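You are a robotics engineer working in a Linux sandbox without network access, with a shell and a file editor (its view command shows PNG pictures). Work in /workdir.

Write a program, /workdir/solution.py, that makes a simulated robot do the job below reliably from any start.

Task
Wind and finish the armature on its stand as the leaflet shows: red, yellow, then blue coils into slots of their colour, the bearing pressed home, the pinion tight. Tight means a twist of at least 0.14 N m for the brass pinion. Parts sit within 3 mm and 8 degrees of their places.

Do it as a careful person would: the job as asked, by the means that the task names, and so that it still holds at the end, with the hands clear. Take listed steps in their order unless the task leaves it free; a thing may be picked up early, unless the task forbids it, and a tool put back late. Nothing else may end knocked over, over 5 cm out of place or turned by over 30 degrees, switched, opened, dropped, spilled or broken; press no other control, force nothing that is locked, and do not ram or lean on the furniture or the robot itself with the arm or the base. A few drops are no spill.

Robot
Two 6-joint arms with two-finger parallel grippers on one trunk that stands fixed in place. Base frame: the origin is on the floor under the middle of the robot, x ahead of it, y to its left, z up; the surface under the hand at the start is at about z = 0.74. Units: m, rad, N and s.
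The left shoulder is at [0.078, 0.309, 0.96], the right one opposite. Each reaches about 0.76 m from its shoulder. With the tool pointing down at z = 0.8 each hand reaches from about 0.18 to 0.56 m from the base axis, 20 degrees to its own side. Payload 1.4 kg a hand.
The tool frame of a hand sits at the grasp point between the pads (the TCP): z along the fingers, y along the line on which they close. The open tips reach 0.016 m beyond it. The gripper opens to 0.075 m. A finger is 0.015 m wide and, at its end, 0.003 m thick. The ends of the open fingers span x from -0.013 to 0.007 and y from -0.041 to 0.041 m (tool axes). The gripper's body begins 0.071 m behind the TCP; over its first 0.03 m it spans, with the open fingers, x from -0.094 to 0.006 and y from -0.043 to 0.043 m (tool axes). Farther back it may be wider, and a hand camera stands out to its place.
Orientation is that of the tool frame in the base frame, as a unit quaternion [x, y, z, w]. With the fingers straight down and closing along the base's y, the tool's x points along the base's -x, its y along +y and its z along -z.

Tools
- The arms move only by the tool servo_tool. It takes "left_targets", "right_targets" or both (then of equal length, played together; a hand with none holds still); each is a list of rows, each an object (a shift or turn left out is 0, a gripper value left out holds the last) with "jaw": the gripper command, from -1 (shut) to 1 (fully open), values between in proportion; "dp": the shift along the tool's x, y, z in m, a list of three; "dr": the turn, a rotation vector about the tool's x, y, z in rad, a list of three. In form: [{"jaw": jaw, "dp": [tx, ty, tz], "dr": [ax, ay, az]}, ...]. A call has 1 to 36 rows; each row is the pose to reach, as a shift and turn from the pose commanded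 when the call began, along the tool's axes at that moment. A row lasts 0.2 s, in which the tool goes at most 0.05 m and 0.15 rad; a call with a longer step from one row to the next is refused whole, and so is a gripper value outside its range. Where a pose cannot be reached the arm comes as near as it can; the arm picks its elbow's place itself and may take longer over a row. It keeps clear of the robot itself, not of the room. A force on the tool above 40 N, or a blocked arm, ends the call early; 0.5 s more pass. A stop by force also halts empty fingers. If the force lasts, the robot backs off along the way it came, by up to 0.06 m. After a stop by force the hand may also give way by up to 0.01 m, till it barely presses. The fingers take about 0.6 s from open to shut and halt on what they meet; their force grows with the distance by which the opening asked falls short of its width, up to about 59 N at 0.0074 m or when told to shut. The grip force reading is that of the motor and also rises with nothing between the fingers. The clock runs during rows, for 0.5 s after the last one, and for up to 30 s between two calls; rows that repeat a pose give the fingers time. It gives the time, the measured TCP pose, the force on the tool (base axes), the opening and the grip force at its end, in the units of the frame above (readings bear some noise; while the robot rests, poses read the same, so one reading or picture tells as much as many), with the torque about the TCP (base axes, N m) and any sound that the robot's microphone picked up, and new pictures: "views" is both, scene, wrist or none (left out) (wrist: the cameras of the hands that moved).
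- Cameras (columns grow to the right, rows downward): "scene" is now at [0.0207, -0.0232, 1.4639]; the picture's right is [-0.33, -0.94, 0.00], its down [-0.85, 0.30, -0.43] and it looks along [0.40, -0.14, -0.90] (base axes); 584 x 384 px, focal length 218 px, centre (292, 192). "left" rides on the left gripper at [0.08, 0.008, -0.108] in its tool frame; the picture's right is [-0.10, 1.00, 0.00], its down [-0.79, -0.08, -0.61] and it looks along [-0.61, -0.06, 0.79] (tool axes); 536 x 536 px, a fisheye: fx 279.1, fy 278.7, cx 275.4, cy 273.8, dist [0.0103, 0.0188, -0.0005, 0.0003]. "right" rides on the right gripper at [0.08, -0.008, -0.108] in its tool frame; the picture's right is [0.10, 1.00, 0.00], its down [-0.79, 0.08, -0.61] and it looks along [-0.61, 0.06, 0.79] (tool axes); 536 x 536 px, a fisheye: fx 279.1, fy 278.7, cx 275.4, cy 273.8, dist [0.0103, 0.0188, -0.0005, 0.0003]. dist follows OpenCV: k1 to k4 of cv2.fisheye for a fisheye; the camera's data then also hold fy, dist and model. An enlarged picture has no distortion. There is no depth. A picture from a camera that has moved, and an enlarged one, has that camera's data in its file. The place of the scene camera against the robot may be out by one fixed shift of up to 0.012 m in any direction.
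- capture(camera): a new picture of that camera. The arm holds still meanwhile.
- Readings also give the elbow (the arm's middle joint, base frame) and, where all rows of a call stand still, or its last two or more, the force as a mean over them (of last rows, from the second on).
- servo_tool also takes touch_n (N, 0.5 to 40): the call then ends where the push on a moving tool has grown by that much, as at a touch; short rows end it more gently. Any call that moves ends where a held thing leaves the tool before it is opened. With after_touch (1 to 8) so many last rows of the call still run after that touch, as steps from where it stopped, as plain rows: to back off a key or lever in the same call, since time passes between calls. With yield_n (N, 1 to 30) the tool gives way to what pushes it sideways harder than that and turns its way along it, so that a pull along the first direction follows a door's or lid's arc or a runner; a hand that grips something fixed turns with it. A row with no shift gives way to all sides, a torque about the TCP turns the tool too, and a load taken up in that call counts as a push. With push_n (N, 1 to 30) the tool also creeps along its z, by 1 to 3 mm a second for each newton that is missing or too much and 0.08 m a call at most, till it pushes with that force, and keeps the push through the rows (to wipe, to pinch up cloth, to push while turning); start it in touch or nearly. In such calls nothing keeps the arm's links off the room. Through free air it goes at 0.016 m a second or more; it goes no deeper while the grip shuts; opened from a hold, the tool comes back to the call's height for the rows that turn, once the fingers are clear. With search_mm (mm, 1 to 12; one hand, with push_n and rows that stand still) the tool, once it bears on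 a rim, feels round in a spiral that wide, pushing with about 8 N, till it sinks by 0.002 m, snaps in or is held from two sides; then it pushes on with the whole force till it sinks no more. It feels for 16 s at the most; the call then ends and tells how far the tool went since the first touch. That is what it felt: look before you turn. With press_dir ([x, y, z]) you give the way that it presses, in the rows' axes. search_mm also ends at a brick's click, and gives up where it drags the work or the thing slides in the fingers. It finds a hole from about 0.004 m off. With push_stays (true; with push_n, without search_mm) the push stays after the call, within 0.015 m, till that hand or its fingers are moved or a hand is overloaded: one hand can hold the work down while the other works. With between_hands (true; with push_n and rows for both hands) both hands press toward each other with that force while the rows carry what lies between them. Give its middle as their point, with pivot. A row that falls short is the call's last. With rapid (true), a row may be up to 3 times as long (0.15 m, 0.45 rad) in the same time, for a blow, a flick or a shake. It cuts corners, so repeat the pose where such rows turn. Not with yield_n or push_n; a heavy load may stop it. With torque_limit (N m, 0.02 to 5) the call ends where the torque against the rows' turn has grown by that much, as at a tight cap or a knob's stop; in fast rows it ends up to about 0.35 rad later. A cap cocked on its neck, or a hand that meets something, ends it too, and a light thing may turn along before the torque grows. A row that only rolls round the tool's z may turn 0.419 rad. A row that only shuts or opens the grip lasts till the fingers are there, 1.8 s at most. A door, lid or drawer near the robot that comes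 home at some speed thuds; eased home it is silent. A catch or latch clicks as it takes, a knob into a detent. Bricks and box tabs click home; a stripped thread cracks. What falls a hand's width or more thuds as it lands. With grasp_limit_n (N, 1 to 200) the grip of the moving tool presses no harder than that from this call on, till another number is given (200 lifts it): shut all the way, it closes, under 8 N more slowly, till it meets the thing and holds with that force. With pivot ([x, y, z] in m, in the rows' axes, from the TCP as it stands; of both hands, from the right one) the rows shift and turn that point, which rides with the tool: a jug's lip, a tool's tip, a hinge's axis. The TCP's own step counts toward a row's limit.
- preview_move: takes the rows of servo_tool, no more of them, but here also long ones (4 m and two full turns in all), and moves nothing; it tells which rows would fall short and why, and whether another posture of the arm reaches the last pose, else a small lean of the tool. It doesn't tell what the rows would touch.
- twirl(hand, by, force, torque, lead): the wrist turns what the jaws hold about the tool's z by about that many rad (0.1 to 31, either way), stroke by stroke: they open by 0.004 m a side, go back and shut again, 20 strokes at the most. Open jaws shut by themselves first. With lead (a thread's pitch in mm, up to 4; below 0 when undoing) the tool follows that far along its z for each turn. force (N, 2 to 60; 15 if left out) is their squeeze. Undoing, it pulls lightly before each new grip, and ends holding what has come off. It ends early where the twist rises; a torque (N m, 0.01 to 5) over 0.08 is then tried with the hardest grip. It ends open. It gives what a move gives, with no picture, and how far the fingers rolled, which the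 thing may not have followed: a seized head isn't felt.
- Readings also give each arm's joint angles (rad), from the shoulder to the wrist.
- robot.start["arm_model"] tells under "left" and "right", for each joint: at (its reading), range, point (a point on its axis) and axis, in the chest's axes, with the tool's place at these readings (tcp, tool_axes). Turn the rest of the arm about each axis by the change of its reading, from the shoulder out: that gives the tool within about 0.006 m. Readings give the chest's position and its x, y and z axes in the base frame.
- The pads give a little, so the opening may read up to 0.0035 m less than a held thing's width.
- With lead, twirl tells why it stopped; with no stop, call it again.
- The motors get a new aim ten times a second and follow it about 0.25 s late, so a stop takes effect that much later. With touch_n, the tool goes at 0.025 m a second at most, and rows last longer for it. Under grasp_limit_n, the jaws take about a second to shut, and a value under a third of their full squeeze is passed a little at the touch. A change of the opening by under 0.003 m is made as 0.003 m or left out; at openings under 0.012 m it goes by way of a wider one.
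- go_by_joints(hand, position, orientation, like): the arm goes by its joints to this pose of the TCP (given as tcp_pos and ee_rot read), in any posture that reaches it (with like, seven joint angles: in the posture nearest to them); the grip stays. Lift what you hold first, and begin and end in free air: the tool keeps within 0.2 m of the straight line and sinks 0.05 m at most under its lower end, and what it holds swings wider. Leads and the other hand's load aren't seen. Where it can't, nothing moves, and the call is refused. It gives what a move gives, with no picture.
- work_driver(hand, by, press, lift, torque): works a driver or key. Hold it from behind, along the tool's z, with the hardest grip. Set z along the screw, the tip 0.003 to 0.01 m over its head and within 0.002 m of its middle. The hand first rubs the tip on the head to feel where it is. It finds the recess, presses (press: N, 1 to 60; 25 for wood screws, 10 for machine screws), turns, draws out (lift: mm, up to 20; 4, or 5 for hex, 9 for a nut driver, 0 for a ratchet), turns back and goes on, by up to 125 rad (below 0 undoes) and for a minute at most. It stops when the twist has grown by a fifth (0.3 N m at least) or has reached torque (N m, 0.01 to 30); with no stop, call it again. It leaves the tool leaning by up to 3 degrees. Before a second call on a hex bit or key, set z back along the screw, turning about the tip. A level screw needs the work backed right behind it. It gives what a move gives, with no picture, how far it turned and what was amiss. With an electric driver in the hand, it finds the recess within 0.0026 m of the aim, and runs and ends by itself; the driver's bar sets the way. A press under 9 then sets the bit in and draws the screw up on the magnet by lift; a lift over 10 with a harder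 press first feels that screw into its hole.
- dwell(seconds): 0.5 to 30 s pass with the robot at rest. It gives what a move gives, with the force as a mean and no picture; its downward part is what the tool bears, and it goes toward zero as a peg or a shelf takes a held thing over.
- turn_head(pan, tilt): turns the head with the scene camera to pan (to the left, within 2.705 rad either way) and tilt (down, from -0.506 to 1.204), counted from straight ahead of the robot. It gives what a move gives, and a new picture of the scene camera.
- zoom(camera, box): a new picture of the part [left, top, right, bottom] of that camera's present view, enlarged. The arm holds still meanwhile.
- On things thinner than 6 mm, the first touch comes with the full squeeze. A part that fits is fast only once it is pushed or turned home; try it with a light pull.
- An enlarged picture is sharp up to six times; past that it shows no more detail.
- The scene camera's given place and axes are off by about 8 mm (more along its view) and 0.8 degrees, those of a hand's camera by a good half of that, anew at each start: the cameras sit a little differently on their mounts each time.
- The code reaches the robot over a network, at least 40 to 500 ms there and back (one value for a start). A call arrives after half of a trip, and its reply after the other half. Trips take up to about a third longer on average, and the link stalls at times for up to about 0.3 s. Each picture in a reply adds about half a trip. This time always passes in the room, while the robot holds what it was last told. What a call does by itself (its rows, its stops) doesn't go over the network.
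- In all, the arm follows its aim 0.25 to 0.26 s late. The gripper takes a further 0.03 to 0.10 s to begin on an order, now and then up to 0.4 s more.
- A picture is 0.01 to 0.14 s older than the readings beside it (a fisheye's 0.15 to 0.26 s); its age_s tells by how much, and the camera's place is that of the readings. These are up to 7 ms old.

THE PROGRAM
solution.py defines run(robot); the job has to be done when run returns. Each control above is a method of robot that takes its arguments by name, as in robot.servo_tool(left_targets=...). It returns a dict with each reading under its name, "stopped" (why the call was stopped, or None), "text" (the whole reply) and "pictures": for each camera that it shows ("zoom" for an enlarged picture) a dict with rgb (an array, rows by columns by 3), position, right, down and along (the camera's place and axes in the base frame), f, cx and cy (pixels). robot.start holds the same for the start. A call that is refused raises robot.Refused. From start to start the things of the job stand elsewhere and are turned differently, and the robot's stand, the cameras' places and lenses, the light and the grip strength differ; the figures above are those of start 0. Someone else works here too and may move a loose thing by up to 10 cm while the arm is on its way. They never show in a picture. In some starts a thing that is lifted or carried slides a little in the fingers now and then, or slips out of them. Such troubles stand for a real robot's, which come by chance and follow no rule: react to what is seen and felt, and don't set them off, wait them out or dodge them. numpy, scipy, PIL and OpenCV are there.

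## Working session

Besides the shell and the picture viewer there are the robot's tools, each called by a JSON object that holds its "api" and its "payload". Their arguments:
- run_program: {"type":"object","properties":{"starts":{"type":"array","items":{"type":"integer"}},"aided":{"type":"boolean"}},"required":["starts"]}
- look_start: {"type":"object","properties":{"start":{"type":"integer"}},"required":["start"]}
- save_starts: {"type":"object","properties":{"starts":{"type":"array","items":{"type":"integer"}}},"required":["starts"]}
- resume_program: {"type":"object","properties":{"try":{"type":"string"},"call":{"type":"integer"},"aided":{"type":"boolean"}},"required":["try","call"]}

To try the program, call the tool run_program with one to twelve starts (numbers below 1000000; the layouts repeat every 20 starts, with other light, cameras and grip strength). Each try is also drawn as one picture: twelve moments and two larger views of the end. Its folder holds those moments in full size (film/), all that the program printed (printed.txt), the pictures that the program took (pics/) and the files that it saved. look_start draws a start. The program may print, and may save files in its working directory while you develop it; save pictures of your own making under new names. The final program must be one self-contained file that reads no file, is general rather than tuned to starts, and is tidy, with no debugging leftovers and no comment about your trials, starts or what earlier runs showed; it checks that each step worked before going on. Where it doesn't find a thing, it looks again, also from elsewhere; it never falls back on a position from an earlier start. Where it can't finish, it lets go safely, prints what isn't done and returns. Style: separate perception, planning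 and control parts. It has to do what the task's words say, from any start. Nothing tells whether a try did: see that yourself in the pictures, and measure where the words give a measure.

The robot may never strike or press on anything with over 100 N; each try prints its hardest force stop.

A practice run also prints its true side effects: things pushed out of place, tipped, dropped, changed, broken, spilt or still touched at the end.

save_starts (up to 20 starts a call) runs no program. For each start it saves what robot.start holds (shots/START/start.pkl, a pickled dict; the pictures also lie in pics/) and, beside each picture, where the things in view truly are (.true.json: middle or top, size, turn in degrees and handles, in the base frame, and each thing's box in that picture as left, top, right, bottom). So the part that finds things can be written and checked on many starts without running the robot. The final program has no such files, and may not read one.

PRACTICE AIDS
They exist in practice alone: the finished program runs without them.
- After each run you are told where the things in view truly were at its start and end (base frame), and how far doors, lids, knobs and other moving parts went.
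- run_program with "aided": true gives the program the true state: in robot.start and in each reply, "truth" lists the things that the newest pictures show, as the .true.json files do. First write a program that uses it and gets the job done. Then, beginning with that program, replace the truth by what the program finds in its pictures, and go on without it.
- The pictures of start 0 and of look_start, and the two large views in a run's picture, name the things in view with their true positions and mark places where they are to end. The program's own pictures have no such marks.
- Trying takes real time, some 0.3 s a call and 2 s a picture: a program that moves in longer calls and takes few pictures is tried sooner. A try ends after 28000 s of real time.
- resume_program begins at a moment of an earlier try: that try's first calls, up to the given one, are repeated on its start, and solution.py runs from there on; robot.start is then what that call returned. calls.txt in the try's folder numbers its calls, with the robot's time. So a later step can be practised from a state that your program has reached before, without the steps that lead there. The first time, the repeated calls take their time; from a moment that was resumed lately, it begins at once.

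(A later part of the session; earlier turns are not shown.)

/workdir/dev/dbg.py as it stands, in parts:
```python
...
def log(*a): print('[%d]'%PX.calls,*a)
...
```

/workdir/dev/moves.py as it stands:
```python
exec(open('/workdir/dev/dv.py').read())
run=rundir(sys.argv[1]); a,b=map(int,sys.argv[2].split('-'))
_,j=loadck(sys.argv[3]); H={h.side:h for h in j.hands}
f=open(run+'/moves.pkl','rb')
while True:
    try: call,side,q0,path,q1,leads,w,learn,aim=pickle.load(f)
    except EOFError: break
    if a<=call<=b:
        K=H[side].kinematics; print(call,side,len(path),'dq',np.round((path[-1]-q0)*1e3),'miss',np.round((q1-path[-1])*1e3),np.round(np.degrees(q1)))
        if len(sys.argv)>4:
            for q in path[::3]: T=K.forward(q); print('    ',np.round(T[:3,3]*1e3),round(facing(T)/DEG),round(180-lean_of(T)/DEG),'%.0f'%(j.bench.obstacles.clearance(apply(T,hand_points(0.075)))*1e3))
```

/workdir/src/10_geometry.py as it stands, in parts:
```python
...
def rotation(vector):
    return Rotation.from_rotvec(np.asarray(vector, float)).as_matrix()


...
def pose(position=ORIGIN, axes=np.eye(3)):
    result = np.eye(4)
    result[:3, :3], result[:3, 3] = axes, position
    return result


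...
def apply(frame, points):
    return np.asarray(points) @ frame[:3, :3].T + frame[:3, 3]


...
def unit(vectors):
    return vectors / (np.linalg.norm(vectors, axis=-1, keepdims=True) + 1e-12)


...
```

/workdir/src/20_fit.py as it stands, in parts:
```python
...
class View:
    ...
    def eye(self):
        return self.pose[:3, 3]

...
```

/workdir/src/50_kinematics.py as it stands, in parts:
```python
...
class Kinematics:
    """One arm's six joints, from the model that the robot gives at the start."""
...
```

```bash
cd /workdir && diff <(head -198 runs/022_start0/calls.txt) <(head -198 runs/024_start0/calls.txt) | head; ls runs/022_start0/film runs/024_start0/film; python3 dev/moves.py 022 140-198 runs/022_start0/ck_blue.pkl
```

```text
runs/022_start0/film:
00_326s.png
01_351s.png
02_351s.png
03_372s.png
04_399s.png
05_399s.png
06_423s.png
07_423s.png
08_447s.png
09_473s.png
10_473s.png
11_486s.png

runs/024_start0/film:
00_482s.png
01_482s.png
02_482s.png
03_482s.png
04_482s.png
05_482s.png
06_493s.png
07_493s.png
08_493s.png
09_493s.png
10_493s.png
11_493s.png
141 right 27 dq [-1228.  -378.    -4.   708.   362.   513.] miss [ -1. -12.  -3.   1.  -3.  -6.] [-50.  -3. 101.  72.  89.  -3.]
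143 left 36 dq [  935.   826.  -398.  -298.  -619. -1409.] miss [-2. -2. -5. -8. -2.  1.] [  5.  43.  78.  56.  57. -87.]
145 left 6 dq [-12.  53.  39. -55. -32. -26.] miss [  0.  -3.   9. -11.   0.   1.] [  4.  46.  81.  52.  56. -88.]
147 left 3 dq [ -0.  26.   3. -22.   0.  -2.] miss [ 0.  4.  2.  2. -0. -8.] [  4.  48.  81.  51.  56. -89.]
149 left 6 dq [  0. -49. -41.  89.   0.   0.] miss [  1.   8. -17.  14.  -0.  -0.] [  4.  45.  78.  57.  56. -89.]
150 left 32 dq [ 683.  -28. -357. -199.  485. 1264.] miss [  0.  12. -15.  16.   7.   5.] [ 44.  44.  57.  47.  84. -16.]
152 left 3 dq [  7.  44. -42.   8.  -3.   0.] miss [-3. -0.  2.  4. -2.  2.] [ 44.  47.  54.  47.  83. -16.]
154 left 4 dq [  2.   3.  64. -72.   1.   0.] miss [-1.  2. -3.  2.  1. -1.] [ 44.  47.  58.  43.  84. -16.]
156 left 4 dq [  2.  10.  65. -72.   2.  -2.] miss [-1.  3. -1.  0.  4. -3.] [ 44.  48.  62.  39.  84. -16.]
159 left 7 dq [   0.   -8. -105.  113.    0.    0.] miss [-1. -1. -1. -1.  1.  0.] [ 44.  47.  56.  46.  84. -16.]
161 left 45 dq [-601.  -42.  294.  373.  441. 1975.] miss [ 2.  3. -3.  2.  7.  3.] [ 10.  45.  72.  67. 110.  97.]
163 left 5 dq [-15.  25.  60. -93. -30. -30.] miss [ 3.  2. -5.  1.  4.  0.] [  9.  47.  75.  62. 108.  95.]
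165 left 3 dq [ -3.  16.  24. -37.  -5.   1.] miss [-1.  2.  1. -3.  0. -0.] [  9.  48.  77.  59. 108.  95.]
167 left 6 dq [ -0. -41. -52.  93.  -0.  -0.] miss [ 0. -2. -6.  1. -0. -1.] [  9.  45.  74.  65. 108.  95.]
169 left 46 dq [  255.    77.  -233.    13.  -510. -2866.] miss [-0.  0. -5. 11. -1. -2.] [ 23.  50.  60.  66.  79. -69.]
171 left 8 dq [  -4.   23.   17.   -9.  -15. -129.] miss [-0.  3. -3. -3. -2.  3.] [ 23.  51.  61.  66.  78. -76.]
173 left 4 dq [  3.  17.  39. -51.  10.  -2.] miss [-1.  2. -4. -0.  5. -3.] [ 23.  52.  63.  63.  78. -77.]
175 left 1 dq [ 0.  0.  0.  4. -9.  0.] miss [-1. -1.  0.  6.  5.  0.] [ 23.  52.  63.  63.  78. -77.]
177 left 1 dq [ 0.  0.  0. -5. -5.  0.] miss [-1. -0.  1.  0. -2. -2.] [ 23.  52.  63.  63.  78. -77.]
179 left 4 dq [ -0.  14.  50. -70.   1.   3.] miss [ 0.  0. -1.  1.  0.  1.] [ 23.  53.  65.  59.  78. -76.]
181 left 6 dq [  0. -32. -63.  95.   0.   0.] miss [ -0.  -1. -17.   7.   0.  -0.] [ 23.  51.  61.  65.  78. -77.]
182 left 9 dq [-156. -124.  314. -298. -405.   24.] miss [-1. -7. 11.  1.  1. -0.] [ 14.  44.  79.  48.  55. -75.]
184 left 6 dq [ 30.  57.  -6. -43.  58.  13.] miss [-4. -4. -6. -2.  1. -2.] [ 16.  47.  79.  45.  58. -74.]
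186 left 3 dq [  8.  24.  18. -30.   6.   5.] miss [-1. -1.  3. -2.  5. -2.] [ 16.  48.  80.  43.  59. -74.]
188 left 6 dq [  0. -47. -43.  90.   0.   0.] miss [ -0.   5. -16.  12.   0.  -0.] [ 16.  46.  77.  49.  59. -74.]
189 left 28 dq [ 485.  -24. -310. -160.  415. 1024.] miss [1. 3. 1. 5. 2. 2.] [ 44.  44.  59.  40.  83. -16.]
191 left 5 dq [  0. -28.  89. -82.   0.   4.] miss [ 0.  3. -9.  7.  2.  2.] [ 44.  43.  64.  36.  83. -15.]
193 left 4 dq [ -0.   8.  59. -64.  -2.  -4.] miss [-0. -1.  4. -4. -1. -3.] [ 44.  43.  67.  32.  83. -16.]
195 left 5 dq [  2.  14.  61. -78.  12.  17.] miss [ 0. -1.  2. -2. -2.  0.] [ 44.  44.  71.  28.  83. -15.]
198 left 6 dq [  0. -20. -86. 106.   0.   0.] miss [  0.   2. -15.   8.   0.  -0.] [ 44.  43.  65.  34.  83. -15.]
```

```bash
cd /workdir && cat > dev/an10.py <<'EOF'
exec(open('/workdir/dev/dv.py').read())
st=pickle.load(open('shots/0/start.pkl','rb')); K={s:Kinematics(st,s) for s in ('left','right')}
def feats(k,q):
    link=np.eye(4); P=[]
    for axis,point,a in zip(k.axes,k.points,q-k.home):
        P.append(apply(link,point)); turn=rotation(axis*a); link=link@pose(point-turn@point,turn)
    tool=(link@k.tool)[:3,3]; out=unit((P[3]-P[0])*(1,1,0))
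    return [(p-P[1])@out for p in (P[2],P[3],tool)]
D=[]
for run in sys.argv[1:]:
  for d in glob.glob('runs/%s*'%run):
    f=open(d+'/moves.pkl','rb')
    while True:
        try: call,side,q0,path,q1,leads,w,learn,aim=pickle.load(f)
        except EOFError: break
        if w or np.abs(q1-path[-1]).max()>0.03: continue
        P=np.vstack([q0,path]); way=P[-1]-P[-2]; tot=P[-1]-P[0]
        for j in range(6):
            if abs(way[j])>2e-4 and way[j]*tot[j]>0 and abs(tot[j])>0.004:
                s=int(np.sign(way[j])); D.append((j,s,side=='right',(leads[s][j]+path[-1][j]-q1[j])*1e3,abs(tot[j])*1e3,abs(way[j])*1e3,*feats(K[side],q1)))
D=np.array(D,float)
for j in range(6):
    for s in (1,-1):
        for r in (0,1):
            d=D[(D[:,0]==j)&(D[:,1]==s)&(D[:,2]==r)]
            if len(d)<4: continue
            g=(d[:,7] if j==1 else d[:,7]-d[:,6] if j==2 else d[:,8]-d[:,7])
            A=np.c_[np.ones(len(d)),g-g.mean(),np.log(d[:,4]/50)]; c=np.linalg.lstsq(A,d[:,3],rcond=None)[0]
            print('J%d %+d %s n=%2d mean %.1f sd %.1f | fit'%(j+1,s,'LR'[r],len(d),d[:,3].mean(),d[:,3].std()),np.round(c,1),'g %.2f..%.2f'%(g.min(),g.max()),'sd %.1f'%(d[:,3]-A@c).std())
if os.environ.get('V'):
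    j=int(os.environ['V'])-1
    for s in (1,-1):
        d=D[(D[:,0]==j)&(D[:,1]==s)]; print(np.round(d[np.argsort(d[:,7])][:,2:],2))
EOF
python3 dev/an10.py 017 021 022 023
```

```text
J1 +1 L n= 7 mean 9.5 sd 1.9 | fit [  9.3 -31.   -0.9] g 0.02..0.09 sd 0.8
J1 +1 R n= 6 mean 7.0 sd 2.3 | fit [ 7.1 -2.1 -0.5] g 0.04..0.11 sd 2.1
J1 -1 L n=13 mean -13.0 sd 1.3 | fit [-12.9  12.3   0.3] g -0.04..0.06 sd 1.1
J1 -1 R n=10 mean -12.2 sd 1.6 | fit [-12.5  21.2   0.5] g 0.00..0.11 sd 1.1
J2 +1 L n=39 mean 28.7 sd 4.2 | fit [29.7 35.7  1.6] g 0.42..0.47 sd 3.8
J2 +1 R n=20 mean 30.0 sd 6.3 | fit [30.1 67.8  0.5] g 0.31..0.50 sd 4.0
J2 -1 L n=22 mean -37.7 sd 5.6 | fit [-37.3 -48.2   1.6] g 0.23..0.47 sd 4.2
J2 -1 R n=15 mean -34.4 sd 7.7 | fit [-34.9 -25.7   3.6] g 0.23..0.50 sd 4.4
J3 +1 L n=38 mean 12.7 sd 4.5 | fit [ 13. 156.  -2.] g 0.23..0.25 sd 4.2
J3 +1 R n=20 mean 15.6 sd 4.8 | fit [ 15.6 -63.7   1.8] g 0.22..0.25 sd 4.6
J3 -1 L n=22 mean -23.9 sd 8.7 | fit [ -23.5 -275.    -1.7] g 0.23..0.25 sd 8.3
J3 -1 R n=11 mean -25.9 sd 6.9 | fit [-24.  145.4  -2. ] g 0.23..0.25 sd 6.6
J4 +1 L n=22 mean 25.1 sd 6.7 | fit [24.5 34.6  1.7] g -0.03..0.11 sd 6.4
J4 +1 R n=13 mean 30.5 sd 4.9 | fit [26.9 84.6  2.7] g 0.00..0.11 sd 4.5
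J4 -1 L n=44 mean -27.2 sd 5.0 | fit [-26.8 -22.1  -1.3] g -0.03..0.11 sd 4.7
J4 -1 R n=25 mean -29.6 sd 5.2 | fit [-29.9 -90.4   0.6] g 0.00..0.11 sd 4.3
J5 +1 L n= 9 mean 17.5 sd 2.2 | fit [18.8 50.5  0.9] g -0.00..0.11 sd 1.3
J5 +1 R n=12 mean 19.6 sd 2.4 | fit [ 19.5 -19.9  -0.1] g 0.00..0.11 sd 2.3
J5 -1 L n=13 mean -19.8 sd 4.0 | fit [-21.8  72.3  -1.7] g -0.03..0.06 sd 3.5
J5 -1 R n= 5 mean -18.6 sd 5.6 | fit [-21.9 -81.4  -3.1] g 0.01..0.11 sd 3.2
J6 +1 L n= 8 mean 15.6 sd 2.1 | fit [ 15.4 -19.1  -0.5] g 0.02..0.11 sd 1.8
J6 +1 R n=14 mean 18.4 sd 2.8 | fit [18.8 29.2  1.6] g 0.00..0.11 sd 2.2
J6 -1 L n=15 mean -15.7 sd 2.5 | fit [-15.9  53.9  -0.5] g -0.03..0.08 sd 1.8
J6 -1 R n= 4 mean -23.1 sd 4.5 | fit [-22.3  -4.6  -1.4] g 0.00..0.04 sd 3.3
```

```bash
cd /workdir && wc -l src/*.py dev/*.py && cat build.sh && cat src/00_head.py src/10_geometry.py src/20_fit.py
```

```text
    12 src/00_head.py
    86 src/10_geometry.py
   294 src/20_fit.py
   219 src/30_shapes.py
   132 src/40_find.py
    71 src/50_kinematics.py
    84 src/55_plan.py
   129 src/57_grasps.py
   153 src/60_arm.py
   100 src/65_hand.py
    82 src/70_bench.py
   172 src/80_job.py
    33 dev/an10.py
    21 dev/an3.py
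    16 dev/an7.py
     9 dev/an8.py
    28 dev/an9.py
    46 dev/base0.py
    35 dev/cal.py
    23 dev/cal1.py
    34 dev/cal2.py
    12 dev/cal3.py
    51 dev/cal4.py
    49 dev/cal5.py
    58 dev/cal6.py
    66 dev/dbg.py
    43 dev/dv.py
    30 dev/e1.py
    25 dev/e10.py
    21 dev/e11.py
    28 dev/e12.py
     5 dev/e13.py
     7 dev/e14.py
     3 dev/e15.py
    20 dev/e16.py
     8 dev/e17.py
    35 dev/e2.py
    32 dev/e3.py
    29 dev/e4.py
    32 dev/e5.py
    11 dev/e6.py
     8 dev/e7.py
    18 dev/e8.py
    17 dev/e9.py
    24 dev/enum1.py
    28 dev/enum2.py
    17 dev/fits.py
    28 dev/kin0.py
    11 dev/moves.py
     3 dev/nop.py
    20 dev/t.py
    14 dev/t_find.py
    11 dev/t_plan.py
  2543 total
#!/bin/sh
# usage: build.sh [extra.py]   (with an extra file the dev harness is included)
cd /workdir
if [ -n "$1" ]; then cat src/*.py dev/dbg.py "$@" > solution.py; else cat src/*.py > solution.py; fi
python3 -m py_compile solution.py
"""Winds and finishes an armature on its stand."""

import copy
from functools import cached_property, partial
from itertools import permutations

import cv2
import numpy as np
from scipy.ndimage import maximum_filter1d
from scipy.spatial.transform import Rotation


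# ======================================================================================
# Geometry: a pose is a 4 x 4 matrix, lengths are in metres
# ======================================================================================

MM = 1e-3
DEG = np.pi / 180
X, Y, Z = np.eye(3)
ORIGIN = np.zeros(3)


def rotation(vector):
    return Rotation.from_rotvec(np.asarray(vector, float)).as_matrix()


def rotation_vector(matrix):
    return Rotation.from_matrix(matrix).as_rotvec()


def pose(position=ORIGIN, axes=np.eye(3)):
    result = np.eye(4)
    result[:3, :3], result[:3, 3] = axes, position
    return result


def inverse(frame):
    return pose(-frame[:3, :3].T @ frame[:3, 3], frame[:3, :3].T)


def apply(frame, points):
    return np.asarray(points) @ frame[:3, :3].T + frame[:3, 3]


def upright(position, heading=0.0):
    return pose(position, rotation(heading * Z))


def shifted(frame, shift):
    return pose(frame[:3, 3] + shift, frame[:3, :3])


def nudged(frame, step):
    """The frame shifted by step[:3] and turned about its origin by step[3:] (outer axes)."""
    return pose(frame[:3, 3] + step[:3], rotation(step[3:]) @ frame[:3, :3])


def difference(goal, frame):
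    """The step that nudges frame onto goal."""
    return np.r_[goal[:3, 3] - frame[:3, 3], rotation_vector(goal[:3, :3] @ frame[:3, :3].T)]


def unit(vectors):
    return vectors / (np.linalg.norm(vectors, axis=-1, keepdims=True) + 1e-12)


def norm(vector):
    return float(np.linalg.norm(vector))


def wrap(angle, period=2 * np.pi):
    return (angle + period / 2) % period - period / 2


def heading_of(frame):
    return np.arctan2(frame[1, 0], frame[0, 0])


def lean_of(frame):
    return np.arccos(np.clip(frame[2, 2], -1, 1))


def radial(angles):
    angles = np.asarray(angles, float)
    return np.stack([np.cos(angles), np.sin(angles), np.zeros_like(angles)], -1)


def rectangle(half_x, half_y, height=0.0):
    return np.array([[half_x, half_y, height], [-half_x, half_y, height],
                     [-half_x, -half_y, height], [half_x, -half_y, height]], float)


def rings(*profile, count=72):
    """The corners of a body of revolution, from its (radius, height) profile."""
    out = radial(np.arange(count) * 2 * np.pi / count)
    return np.vstack([out * radius + height * Z for radius, height in profile])


# ======================================================================================
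# Perception: pictures, and fitting the outline of a known shape to them
# ======================================================================================

class View:
    """A white-balanced picture with its camera."""

    def __init__(self, picture, white=np.ones(3)):
        self.rgb = cv2.GaussianBlur(picture["rgb"].astype(np.float32), (0, 0), 0.7)
        self.rgb *= (white.mean() / white).astype(np.float32)
        axes = np.column_stack([picture["right"], picture["down"], picture["along"]])
        self.pose = pose(picture["position"], Rotation.from_matrix(axes).as_matrix())
        self.focal = np.array([picture["f"], picture.get("fy", picture["f"])])
        self.centre = np.array([picture["cx"], picture["cy"]]) - 0.5
        self.dist = picture["dist"] if picture.get("model") == "fisheye" else None
        self.size = np.array(self.rgb.shape[1::-1])

    @cached_property
    def hsv(self):
        return to_hsv(self.rgb)

    @property
    def eye(self):
        return self.pose[:3, 3]

    def project(self, points):
        local = (np.asarray(points) - self.eye) @ self.pose[:3, :3]
        if self.dist is None:
            return self.centre + self.focal * local[..., :2] / np.maximum(local[..., 2:], 1e-4)
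        off_axis = np.linalg.norm(local[..., :2], axis=-1, keepdims=True) + 1e-12
        angle = np.arctan2(off_axis, local[..., 2:])
        bent = angle * np.polyval(np.r_[self.dist[::-1], 1.0], angle ** 2)
        return self.centre + self.focal * bent * local[..., :2] / off_axis

    def ray(self, pixels):
        flat = (np.asarray(pixels, float) - self.centre) / self.focal
        if self.dist is not None:
            bent = np.linalg.norm(flat, axis=-1, keepdims=True) + 1e-12
            angle = bent
            for _ in range(8):
                angle = bent / np.polyval(np.r_[self.dist[::-1], 1.0], angle ** 2)
            flat = flat / bent * np.tan(np.minimum(angle, 1.5))
        return unit(np.concatenate([flat, np.ones_like(flat[..., :1])], -1)) @ self.pose[:3, :3].T

    def on_level(self, pixels, height):
        """Where the rays of these pixels meet the level plane at this height."""
        rays = self.ray(pixels)
        return self.eye + rays * (height - self.eye[2]) / np.minimum(rays[..., 2:], -1e-3)

    def shows(self, pixels, border=4):
        return np.all((pixels > border) & (pixels < self.size - 1 - border), axis=-1)

    def pixels_per_metre(self, point):
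        side = unit(np.cross(point - self.eye, self.pose[:3, 1])) * MM
        return norm(self.project(point + side) - self.project(point)) / MM

    def sample(self, pixels):
        grid = pixels.astype(np.float32)
        return cv2.remap(self.rgb, grid[..., 0], grid[..., 1], cv2.INTER_LINEAR, borderMode=cv2.BORDER_REPLICATE)

    def colours_at(self, pixels):
        index = np.clip(np.rint(pixels).astype(int), 0, self.size - 1)
        return self.hsv[index[..., 1], index[..., 0]]


def to_hsv(rgb):
    return cv2.cvtColor(np.ascontiguousarray(rgb, np.float32), cv2.COLOR_RGB2HSV)


def colour(hue, spread, least, most=1.0, darkest=14.0):
    """A test on HSV values for a range of hue and saturation."""
    def test(hsv):
        return ((np.abs(wrap(hsv[..., 0] - hue, 360.0)) <= spread) & (hsv[..., 1] >= least)
                & (hsv[..., 1] <= most) & (hsv[..., 2] >= darkest))
    return test


def border_of(inside):
    """An edge test: this colour on the inner side and another on the outer."""
    return lambda a, b: inside(a) & ~inside(b)


def between(outside, ratio):
    """An edge test: this colour on the outer side, and the inner side darker by this ratio."""
    return lambda a, b: outside(b) & (a[..., 2] < ratio * b[..., 2])


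def brighter(ratio, inside=None):
    """An edge test: the inner side is brighter by this ratio (darker, for a ratio under 1)."""
    def test(a, b):
        step = a[..., 2] > ratio * b[..., 2] if ratio > 1 else a[..., 2] < ratio * b[..., 2]
        return step if inside is None else step & inside(a)
    return test


class Outline:
    """Points on the visible edges of a shape, in its own frame, as seen from an eye.

    Each point has the edge's direction, a direction into the inner side and a colour test.
    Sizes are given in millimetres.
    """

    def __init__(self, eye):
        self.eye = eye / MM
        self.tests, self.rows = [], []

    def add(self, points, along, inward, test):
        if test not in self.tests:
            self.tests.append(test)
        kind = np.full((len(points), 1), self.tests.index(test))
        self.rows.append(np.hstack([points, np.broadcast_to(along, points.shape),
                                    np.broadcast_to(inward, points.shape), kind]))

    def line(self, start, end, inward, test, gap=1.5):
        start, end = np.asarray(start, float), np.asarray(end, float)
        count = max(1, int(round(norm(end - start) / gap)))
        share = (np.arange(count)[:, None] + 0.5) / count
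        self.add(start + share * (end - start), unit(end - start), inward, test)

    def loop(self, corners, test, gap=1.5, trim=0.1):
        """A flat convex face; the edges stop short of its corners."""
        corners = np.asarray(corners, float)
        for start, end in zip(corners, np.roll(corners, -1, 0)):
            cut = trim * (end - start)
            self.line(start + cut, end - cut, unit(corners.mean(0) - (start + end) / 2), test, gap)

    def silhouette(self, corners, test, count=60):
        """The rim of the convex body that these corners span."""
        middle = corners.mean(0)
        ahead = unit(middle - self.eye)
        side = unit(np.cross(ahead, Z + 0.01 * X))
        seen = (corners - self.eye) @ np.column_stack([side, np.cross(ahead, side), ahead])
        flat = (seen[:, :2] / seen[:, 2:] * 1e3).astype(np.float32)
        order = cv2.convexHull(flat, returnPoints=False).ravel()
        order = np.roll(order, -order.argmin())
        order = np.r_[order, order[0]]
        run = np.r_[0, np.cumsum(np.linalg.norm(np.diff(flat[order].astype(float), axis=0), axis=1))]
        spots = np.interp((np.arange(count) + 0.5) / count * run[-1], run, np.arange(len(order)))
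        starts, ends = corners[order[spots.astype(int)]], corners[order[spots.astype(int) + 1]]
        points = starts + (spots % 1)[:, None] * (ends - starts)
        self.add(points, unit(ends - starts), unit(middle - points), test)

    def sweep(self, sections, test, gap=1.5):
        """The two rims of a bar that runs through these cross-sections."""
        for first, second in zip(sections, sections[1:]):
            way = second.mean(0) - first.mean(0)
            across = np.cross(way, first.mean(0) - self.eye)
            if norm(across) > 0.3 * norm(way) * norm(first.mean(0) - self.eye):
                for side in (unit(across), -unit(across)):
                    outmost = ((first + second) @ side).argmax()
                    self.line(first[outmost], second[outmost], -side, test, gap)

    def circle(self, radius, height, test, inward=(-1, 0), side=0, count=60):
        """A level circle; inward is (outward, upward); side 1 or -1 keeps its near or far part."""
        out = radial((np.arange(count) + 0.5) * 2 * np.pi / count)
        if side:
            out = out[side * (out @ self.eye - radius) > 0.1 * norm(self.eye[:2])]
        self.add(out * radius + height * Z, np.cross(Z, out), inward[0] * out + inward[1] * Z, test)

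    def flanks(self, radius, low, high, test, gap=1.5):
        """The two straight sides of an upright cylinder."""
        distance = norm(self.eye[:2])
        if distance > 1.5 * radius:
            for sign in (-1, 1):
                out = radial(np.arctan2(self.eye[1], self.eye[0]) + sign * np.arccos(radius / distance))
                self.line(out * radius + low * Z, out * radius + high * Z, -out, test, gap)

    def hide(self, radius, low, high):
        """Drops the points so far that lie behind this upright cylinder."""
        rows = np.vstack(self.rows)
        start, way = rows[:, :3], self.eye - rows[:, :3]
        square = (way[:, :2] ** 2).sum(1) + 1e-9
        nearest = -(start[:, :2] * way[:, :2]).sum(1) / square
        half = np.sqrt(np.maximum(nearest ** 2 - ((start[:, :2] ** 2).sum(1) - radius ** 2) / square, 0))
        levels = (np.array([[low], [high]]) - start[:, 2]) / (way[:, 2] + 1e-9)
        enter = np.maximum(np.maximum(nearest - half, levels.min(0)), 0)
        leave = np.minimum(np.minimum(nearest + half, levels.max(0)), 1)
        self.rows = [rows[leave <= enter]]


class Probes:
    """The outline of a shape laid over a view: short scan lines across its edges."""

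    SIDE = 3

    def __init__(self, view, shape, frame):
        outline = shape(apply(inverse(frame), view.eye))
        rows = np.vstack(outline.rows)
        points = rows[:, :3] * MM
        pixels, along, inward = (view.project(apply(frame, points + 0.1 * MM * way))
                                 for way in (0, rows[:, 3:6], rows[:, 6:9]))
        along = along - pixels
        step = 0.1 * MM * view.pixels_per_metre(frame[:3, 3])
        normals = unit(along[:, ::-1] * (1, -1))
        facing = ((inward - pixels) * normals).sum(1)
        keep = view.shows(pixels) & (np.linalg.norm(along, axis=1) > 0.15 * step) & (np.abs(facing) > 0.08 * step)
        self.view, self.tests, self.kinds = view, outline.tests, rows[keep, 9]
        self.points, self.pixels = points[keep], pixels[keep]
        self.normals = (-np.sign(facing)[:, None] * normals)[keep]

    def passes(self, inner, outer):
        passed = np.zeros(inner.shape[:-1], bool)
        for kind, test in enumerate(self.tests):
            rows = self.kinds == kind
            passed[rows] = test(inner[rows], outer[rows])
        return passed

    def best_shift(self, reach, stride):
        """The shift in the picture, within reach, at which most colour tests pass, and their share."""
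        steps = np.arange(-(reach // stride), reach // stride + 1) * stride
        shifts = np.stack(np.meshgrid(steps, steps), -1).reshape(-1, 2)
        if not len(self.points):
            return np.zeros(2), 0.0
        spots, side = self.pixels[:, None] + shifts, max(stride, 2.0) * self.normals[:, None]
        score = self.passes(self.view.colours_at(spots - side), self.view.colours_at(spots + side)).mean(0)
        score = cv2.GaussianBlur(score.reshape(len(steps), -1), (0, 0), 0.6).ravel()
        return shifts[score.argmax()], score.max()

    def scan(self, reach):
        """Finds along each scan line the colour steps that pass its test, as offsets in pixels."""
        self.offsets = np.full((len(self.points), 1), 1e3)
        if not len(self.points):
            return
        steps = np.arange(-reach - self.SIDE, reach + self.SIDE + 1)
        lines = self.pixels[:, None] + steps[:, None] * self.normals[:, None]
        across = self.normals[:, None, ::-1] * (1, -1)
        profile = sum(self.view.sample(lines + k * across) for k in (-1.2, 0, 1.2)) / 3
        slope = np.pad(profile[:, 2:] - profile[:, :-2], ((0, 0), (1, 1), (0, 0)))
        slope = np.linalg.norm(slope - 0.6 * slope.mean(-1, keepdims=True), axis=-1)
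        before, here, after = (slope[:, self.SIDE + k:len(steps) - self.SIDE + k] for k in (-1, 0, 1))
        hsv = to_hsv(profile)
        found = (here >= before) & (here > after) & (here > 1.5)
        found &= here > 0.6 * maximum_filter1d(slope, 7, axis=1)[:, self.SIDE:-self.SIDE]
        found &= self.passes(hsv[:, :-2 * self.SIDE], hsv[:, 2 * self.SIDE:]) & self.view.shows(lines[:, self.SIDE:-self.SIDE])
        peak = 0.5 * (before - after) / np.minimum(before - 2 * here + after, -1e-6)
        self.offsets = np.where(found, steps[self.SIDE:-self.SIDE] + peak, 1e3)

    def offsets_at(self, frame):
        return ((self.view.project(apply(frame, self.points)) - self.pixels) * self.normals).sum(1)

    def misses(self, frame):
        """How far each point lies from the nearest step on its scan line."""
        gaps = self.offsets - self.offsets_at(frame)[:, None]
        return gaps[np.arange(len(gaps)), np.abs(gaps).argmin(1)]


class Fit:
    """A fitted pose, the share of the outline that supports it in each view, and its doubt."""

    def __init__(self, frame, shares, doubt):
        self.pose, self.shares, self.doubt = frame, shares, doubt
        self.share = float(np.mean(shares))


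def spread(shift, lean, turn):
    """How far a pose may be from its guess: in millimetres, and degrees of lean and of turn."""
    return np.r_[np.broadcast_to(shift, 3) * MM, lean * DEG, lean * DEG, turn * DEG]


def slide_onto(view, shape, guess, reach):
    """The guess moved across the view, by up to reach, to where its outline matches best."""
    scale = view.pixels_per_metre(guess[:3, 3])
    pixels = max(reach * scale, 4.0)
    shift, score = Probes(view, shape, guess).best_shift(pixels, float(np.clip(pixels / 16, 1.5, 5)))
    ray = view.ray(view.project(guess[:3, 3]) + shift)
    return pose(view.eye + ray * norm(guess[:3, 3] - view.eye), guess[:3, :3]), score


def fit_shape(views, shape, guess, leeway, reach=2 * MM, start=None):
    """The pose at which the shape's outline lies on the edges in the views.

    The leeway holds it to the guess along the shape's own axes; reach is how far edges are sought.
    """
    frame = guess if start is None else start
    to_own = np.kron(np.eye(2), guess[:3, :3].T) / leeway[:, None]
    for share_of_reach in (1.0, 0.5, 0.25, 0.0):
        probes = [Probes(view, shape, frame) for view in views]
        widths = [max(2.5, share_of_reach * reach * view.pixels_per_metre(frame[:3, 3])) for view in views]
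        for probe, width in zip(probes, widths):
            probe.scan(int(width) + 2)
        slopes = [np.column_stack([(probe.offsets_at(nudged(frame, 1e-5 * e)) - probe.offsets_at(frame)) / 1e-5
                                   for e in np.eye(6)]) for probe in probes]
        for narrowing in (1.2, 1.0, 0.8, 0.7, 0.6):
            normal, pull = to_own.T @ to_own, to_own.T @ to_own @ difference(guess, frame)
            for probe, slope, width in zip(probes, slopes, widths):
                misses = probe.misses(frame)
                weights = np.maximum(1 - (misses / (narrowing * width)) ** 2, 0) ** 2 / max(1.0, 0.4 * width) ** 2
                normal += slope.T @ (weights[:, None] * slope)
                pull += slope.T @ (weights * misses)
            frame = nudged(frame, np.linalg.solve(normal, pull))
    shares = [np.mean(np.abs(probe.misses(frame)) < 1.2) if len(probe.points) > 10 else 0.0 for probe in probes]
    return Fit(frame, shares, np.sqrt(np.diag(np.linalg.inv(normal))))
```

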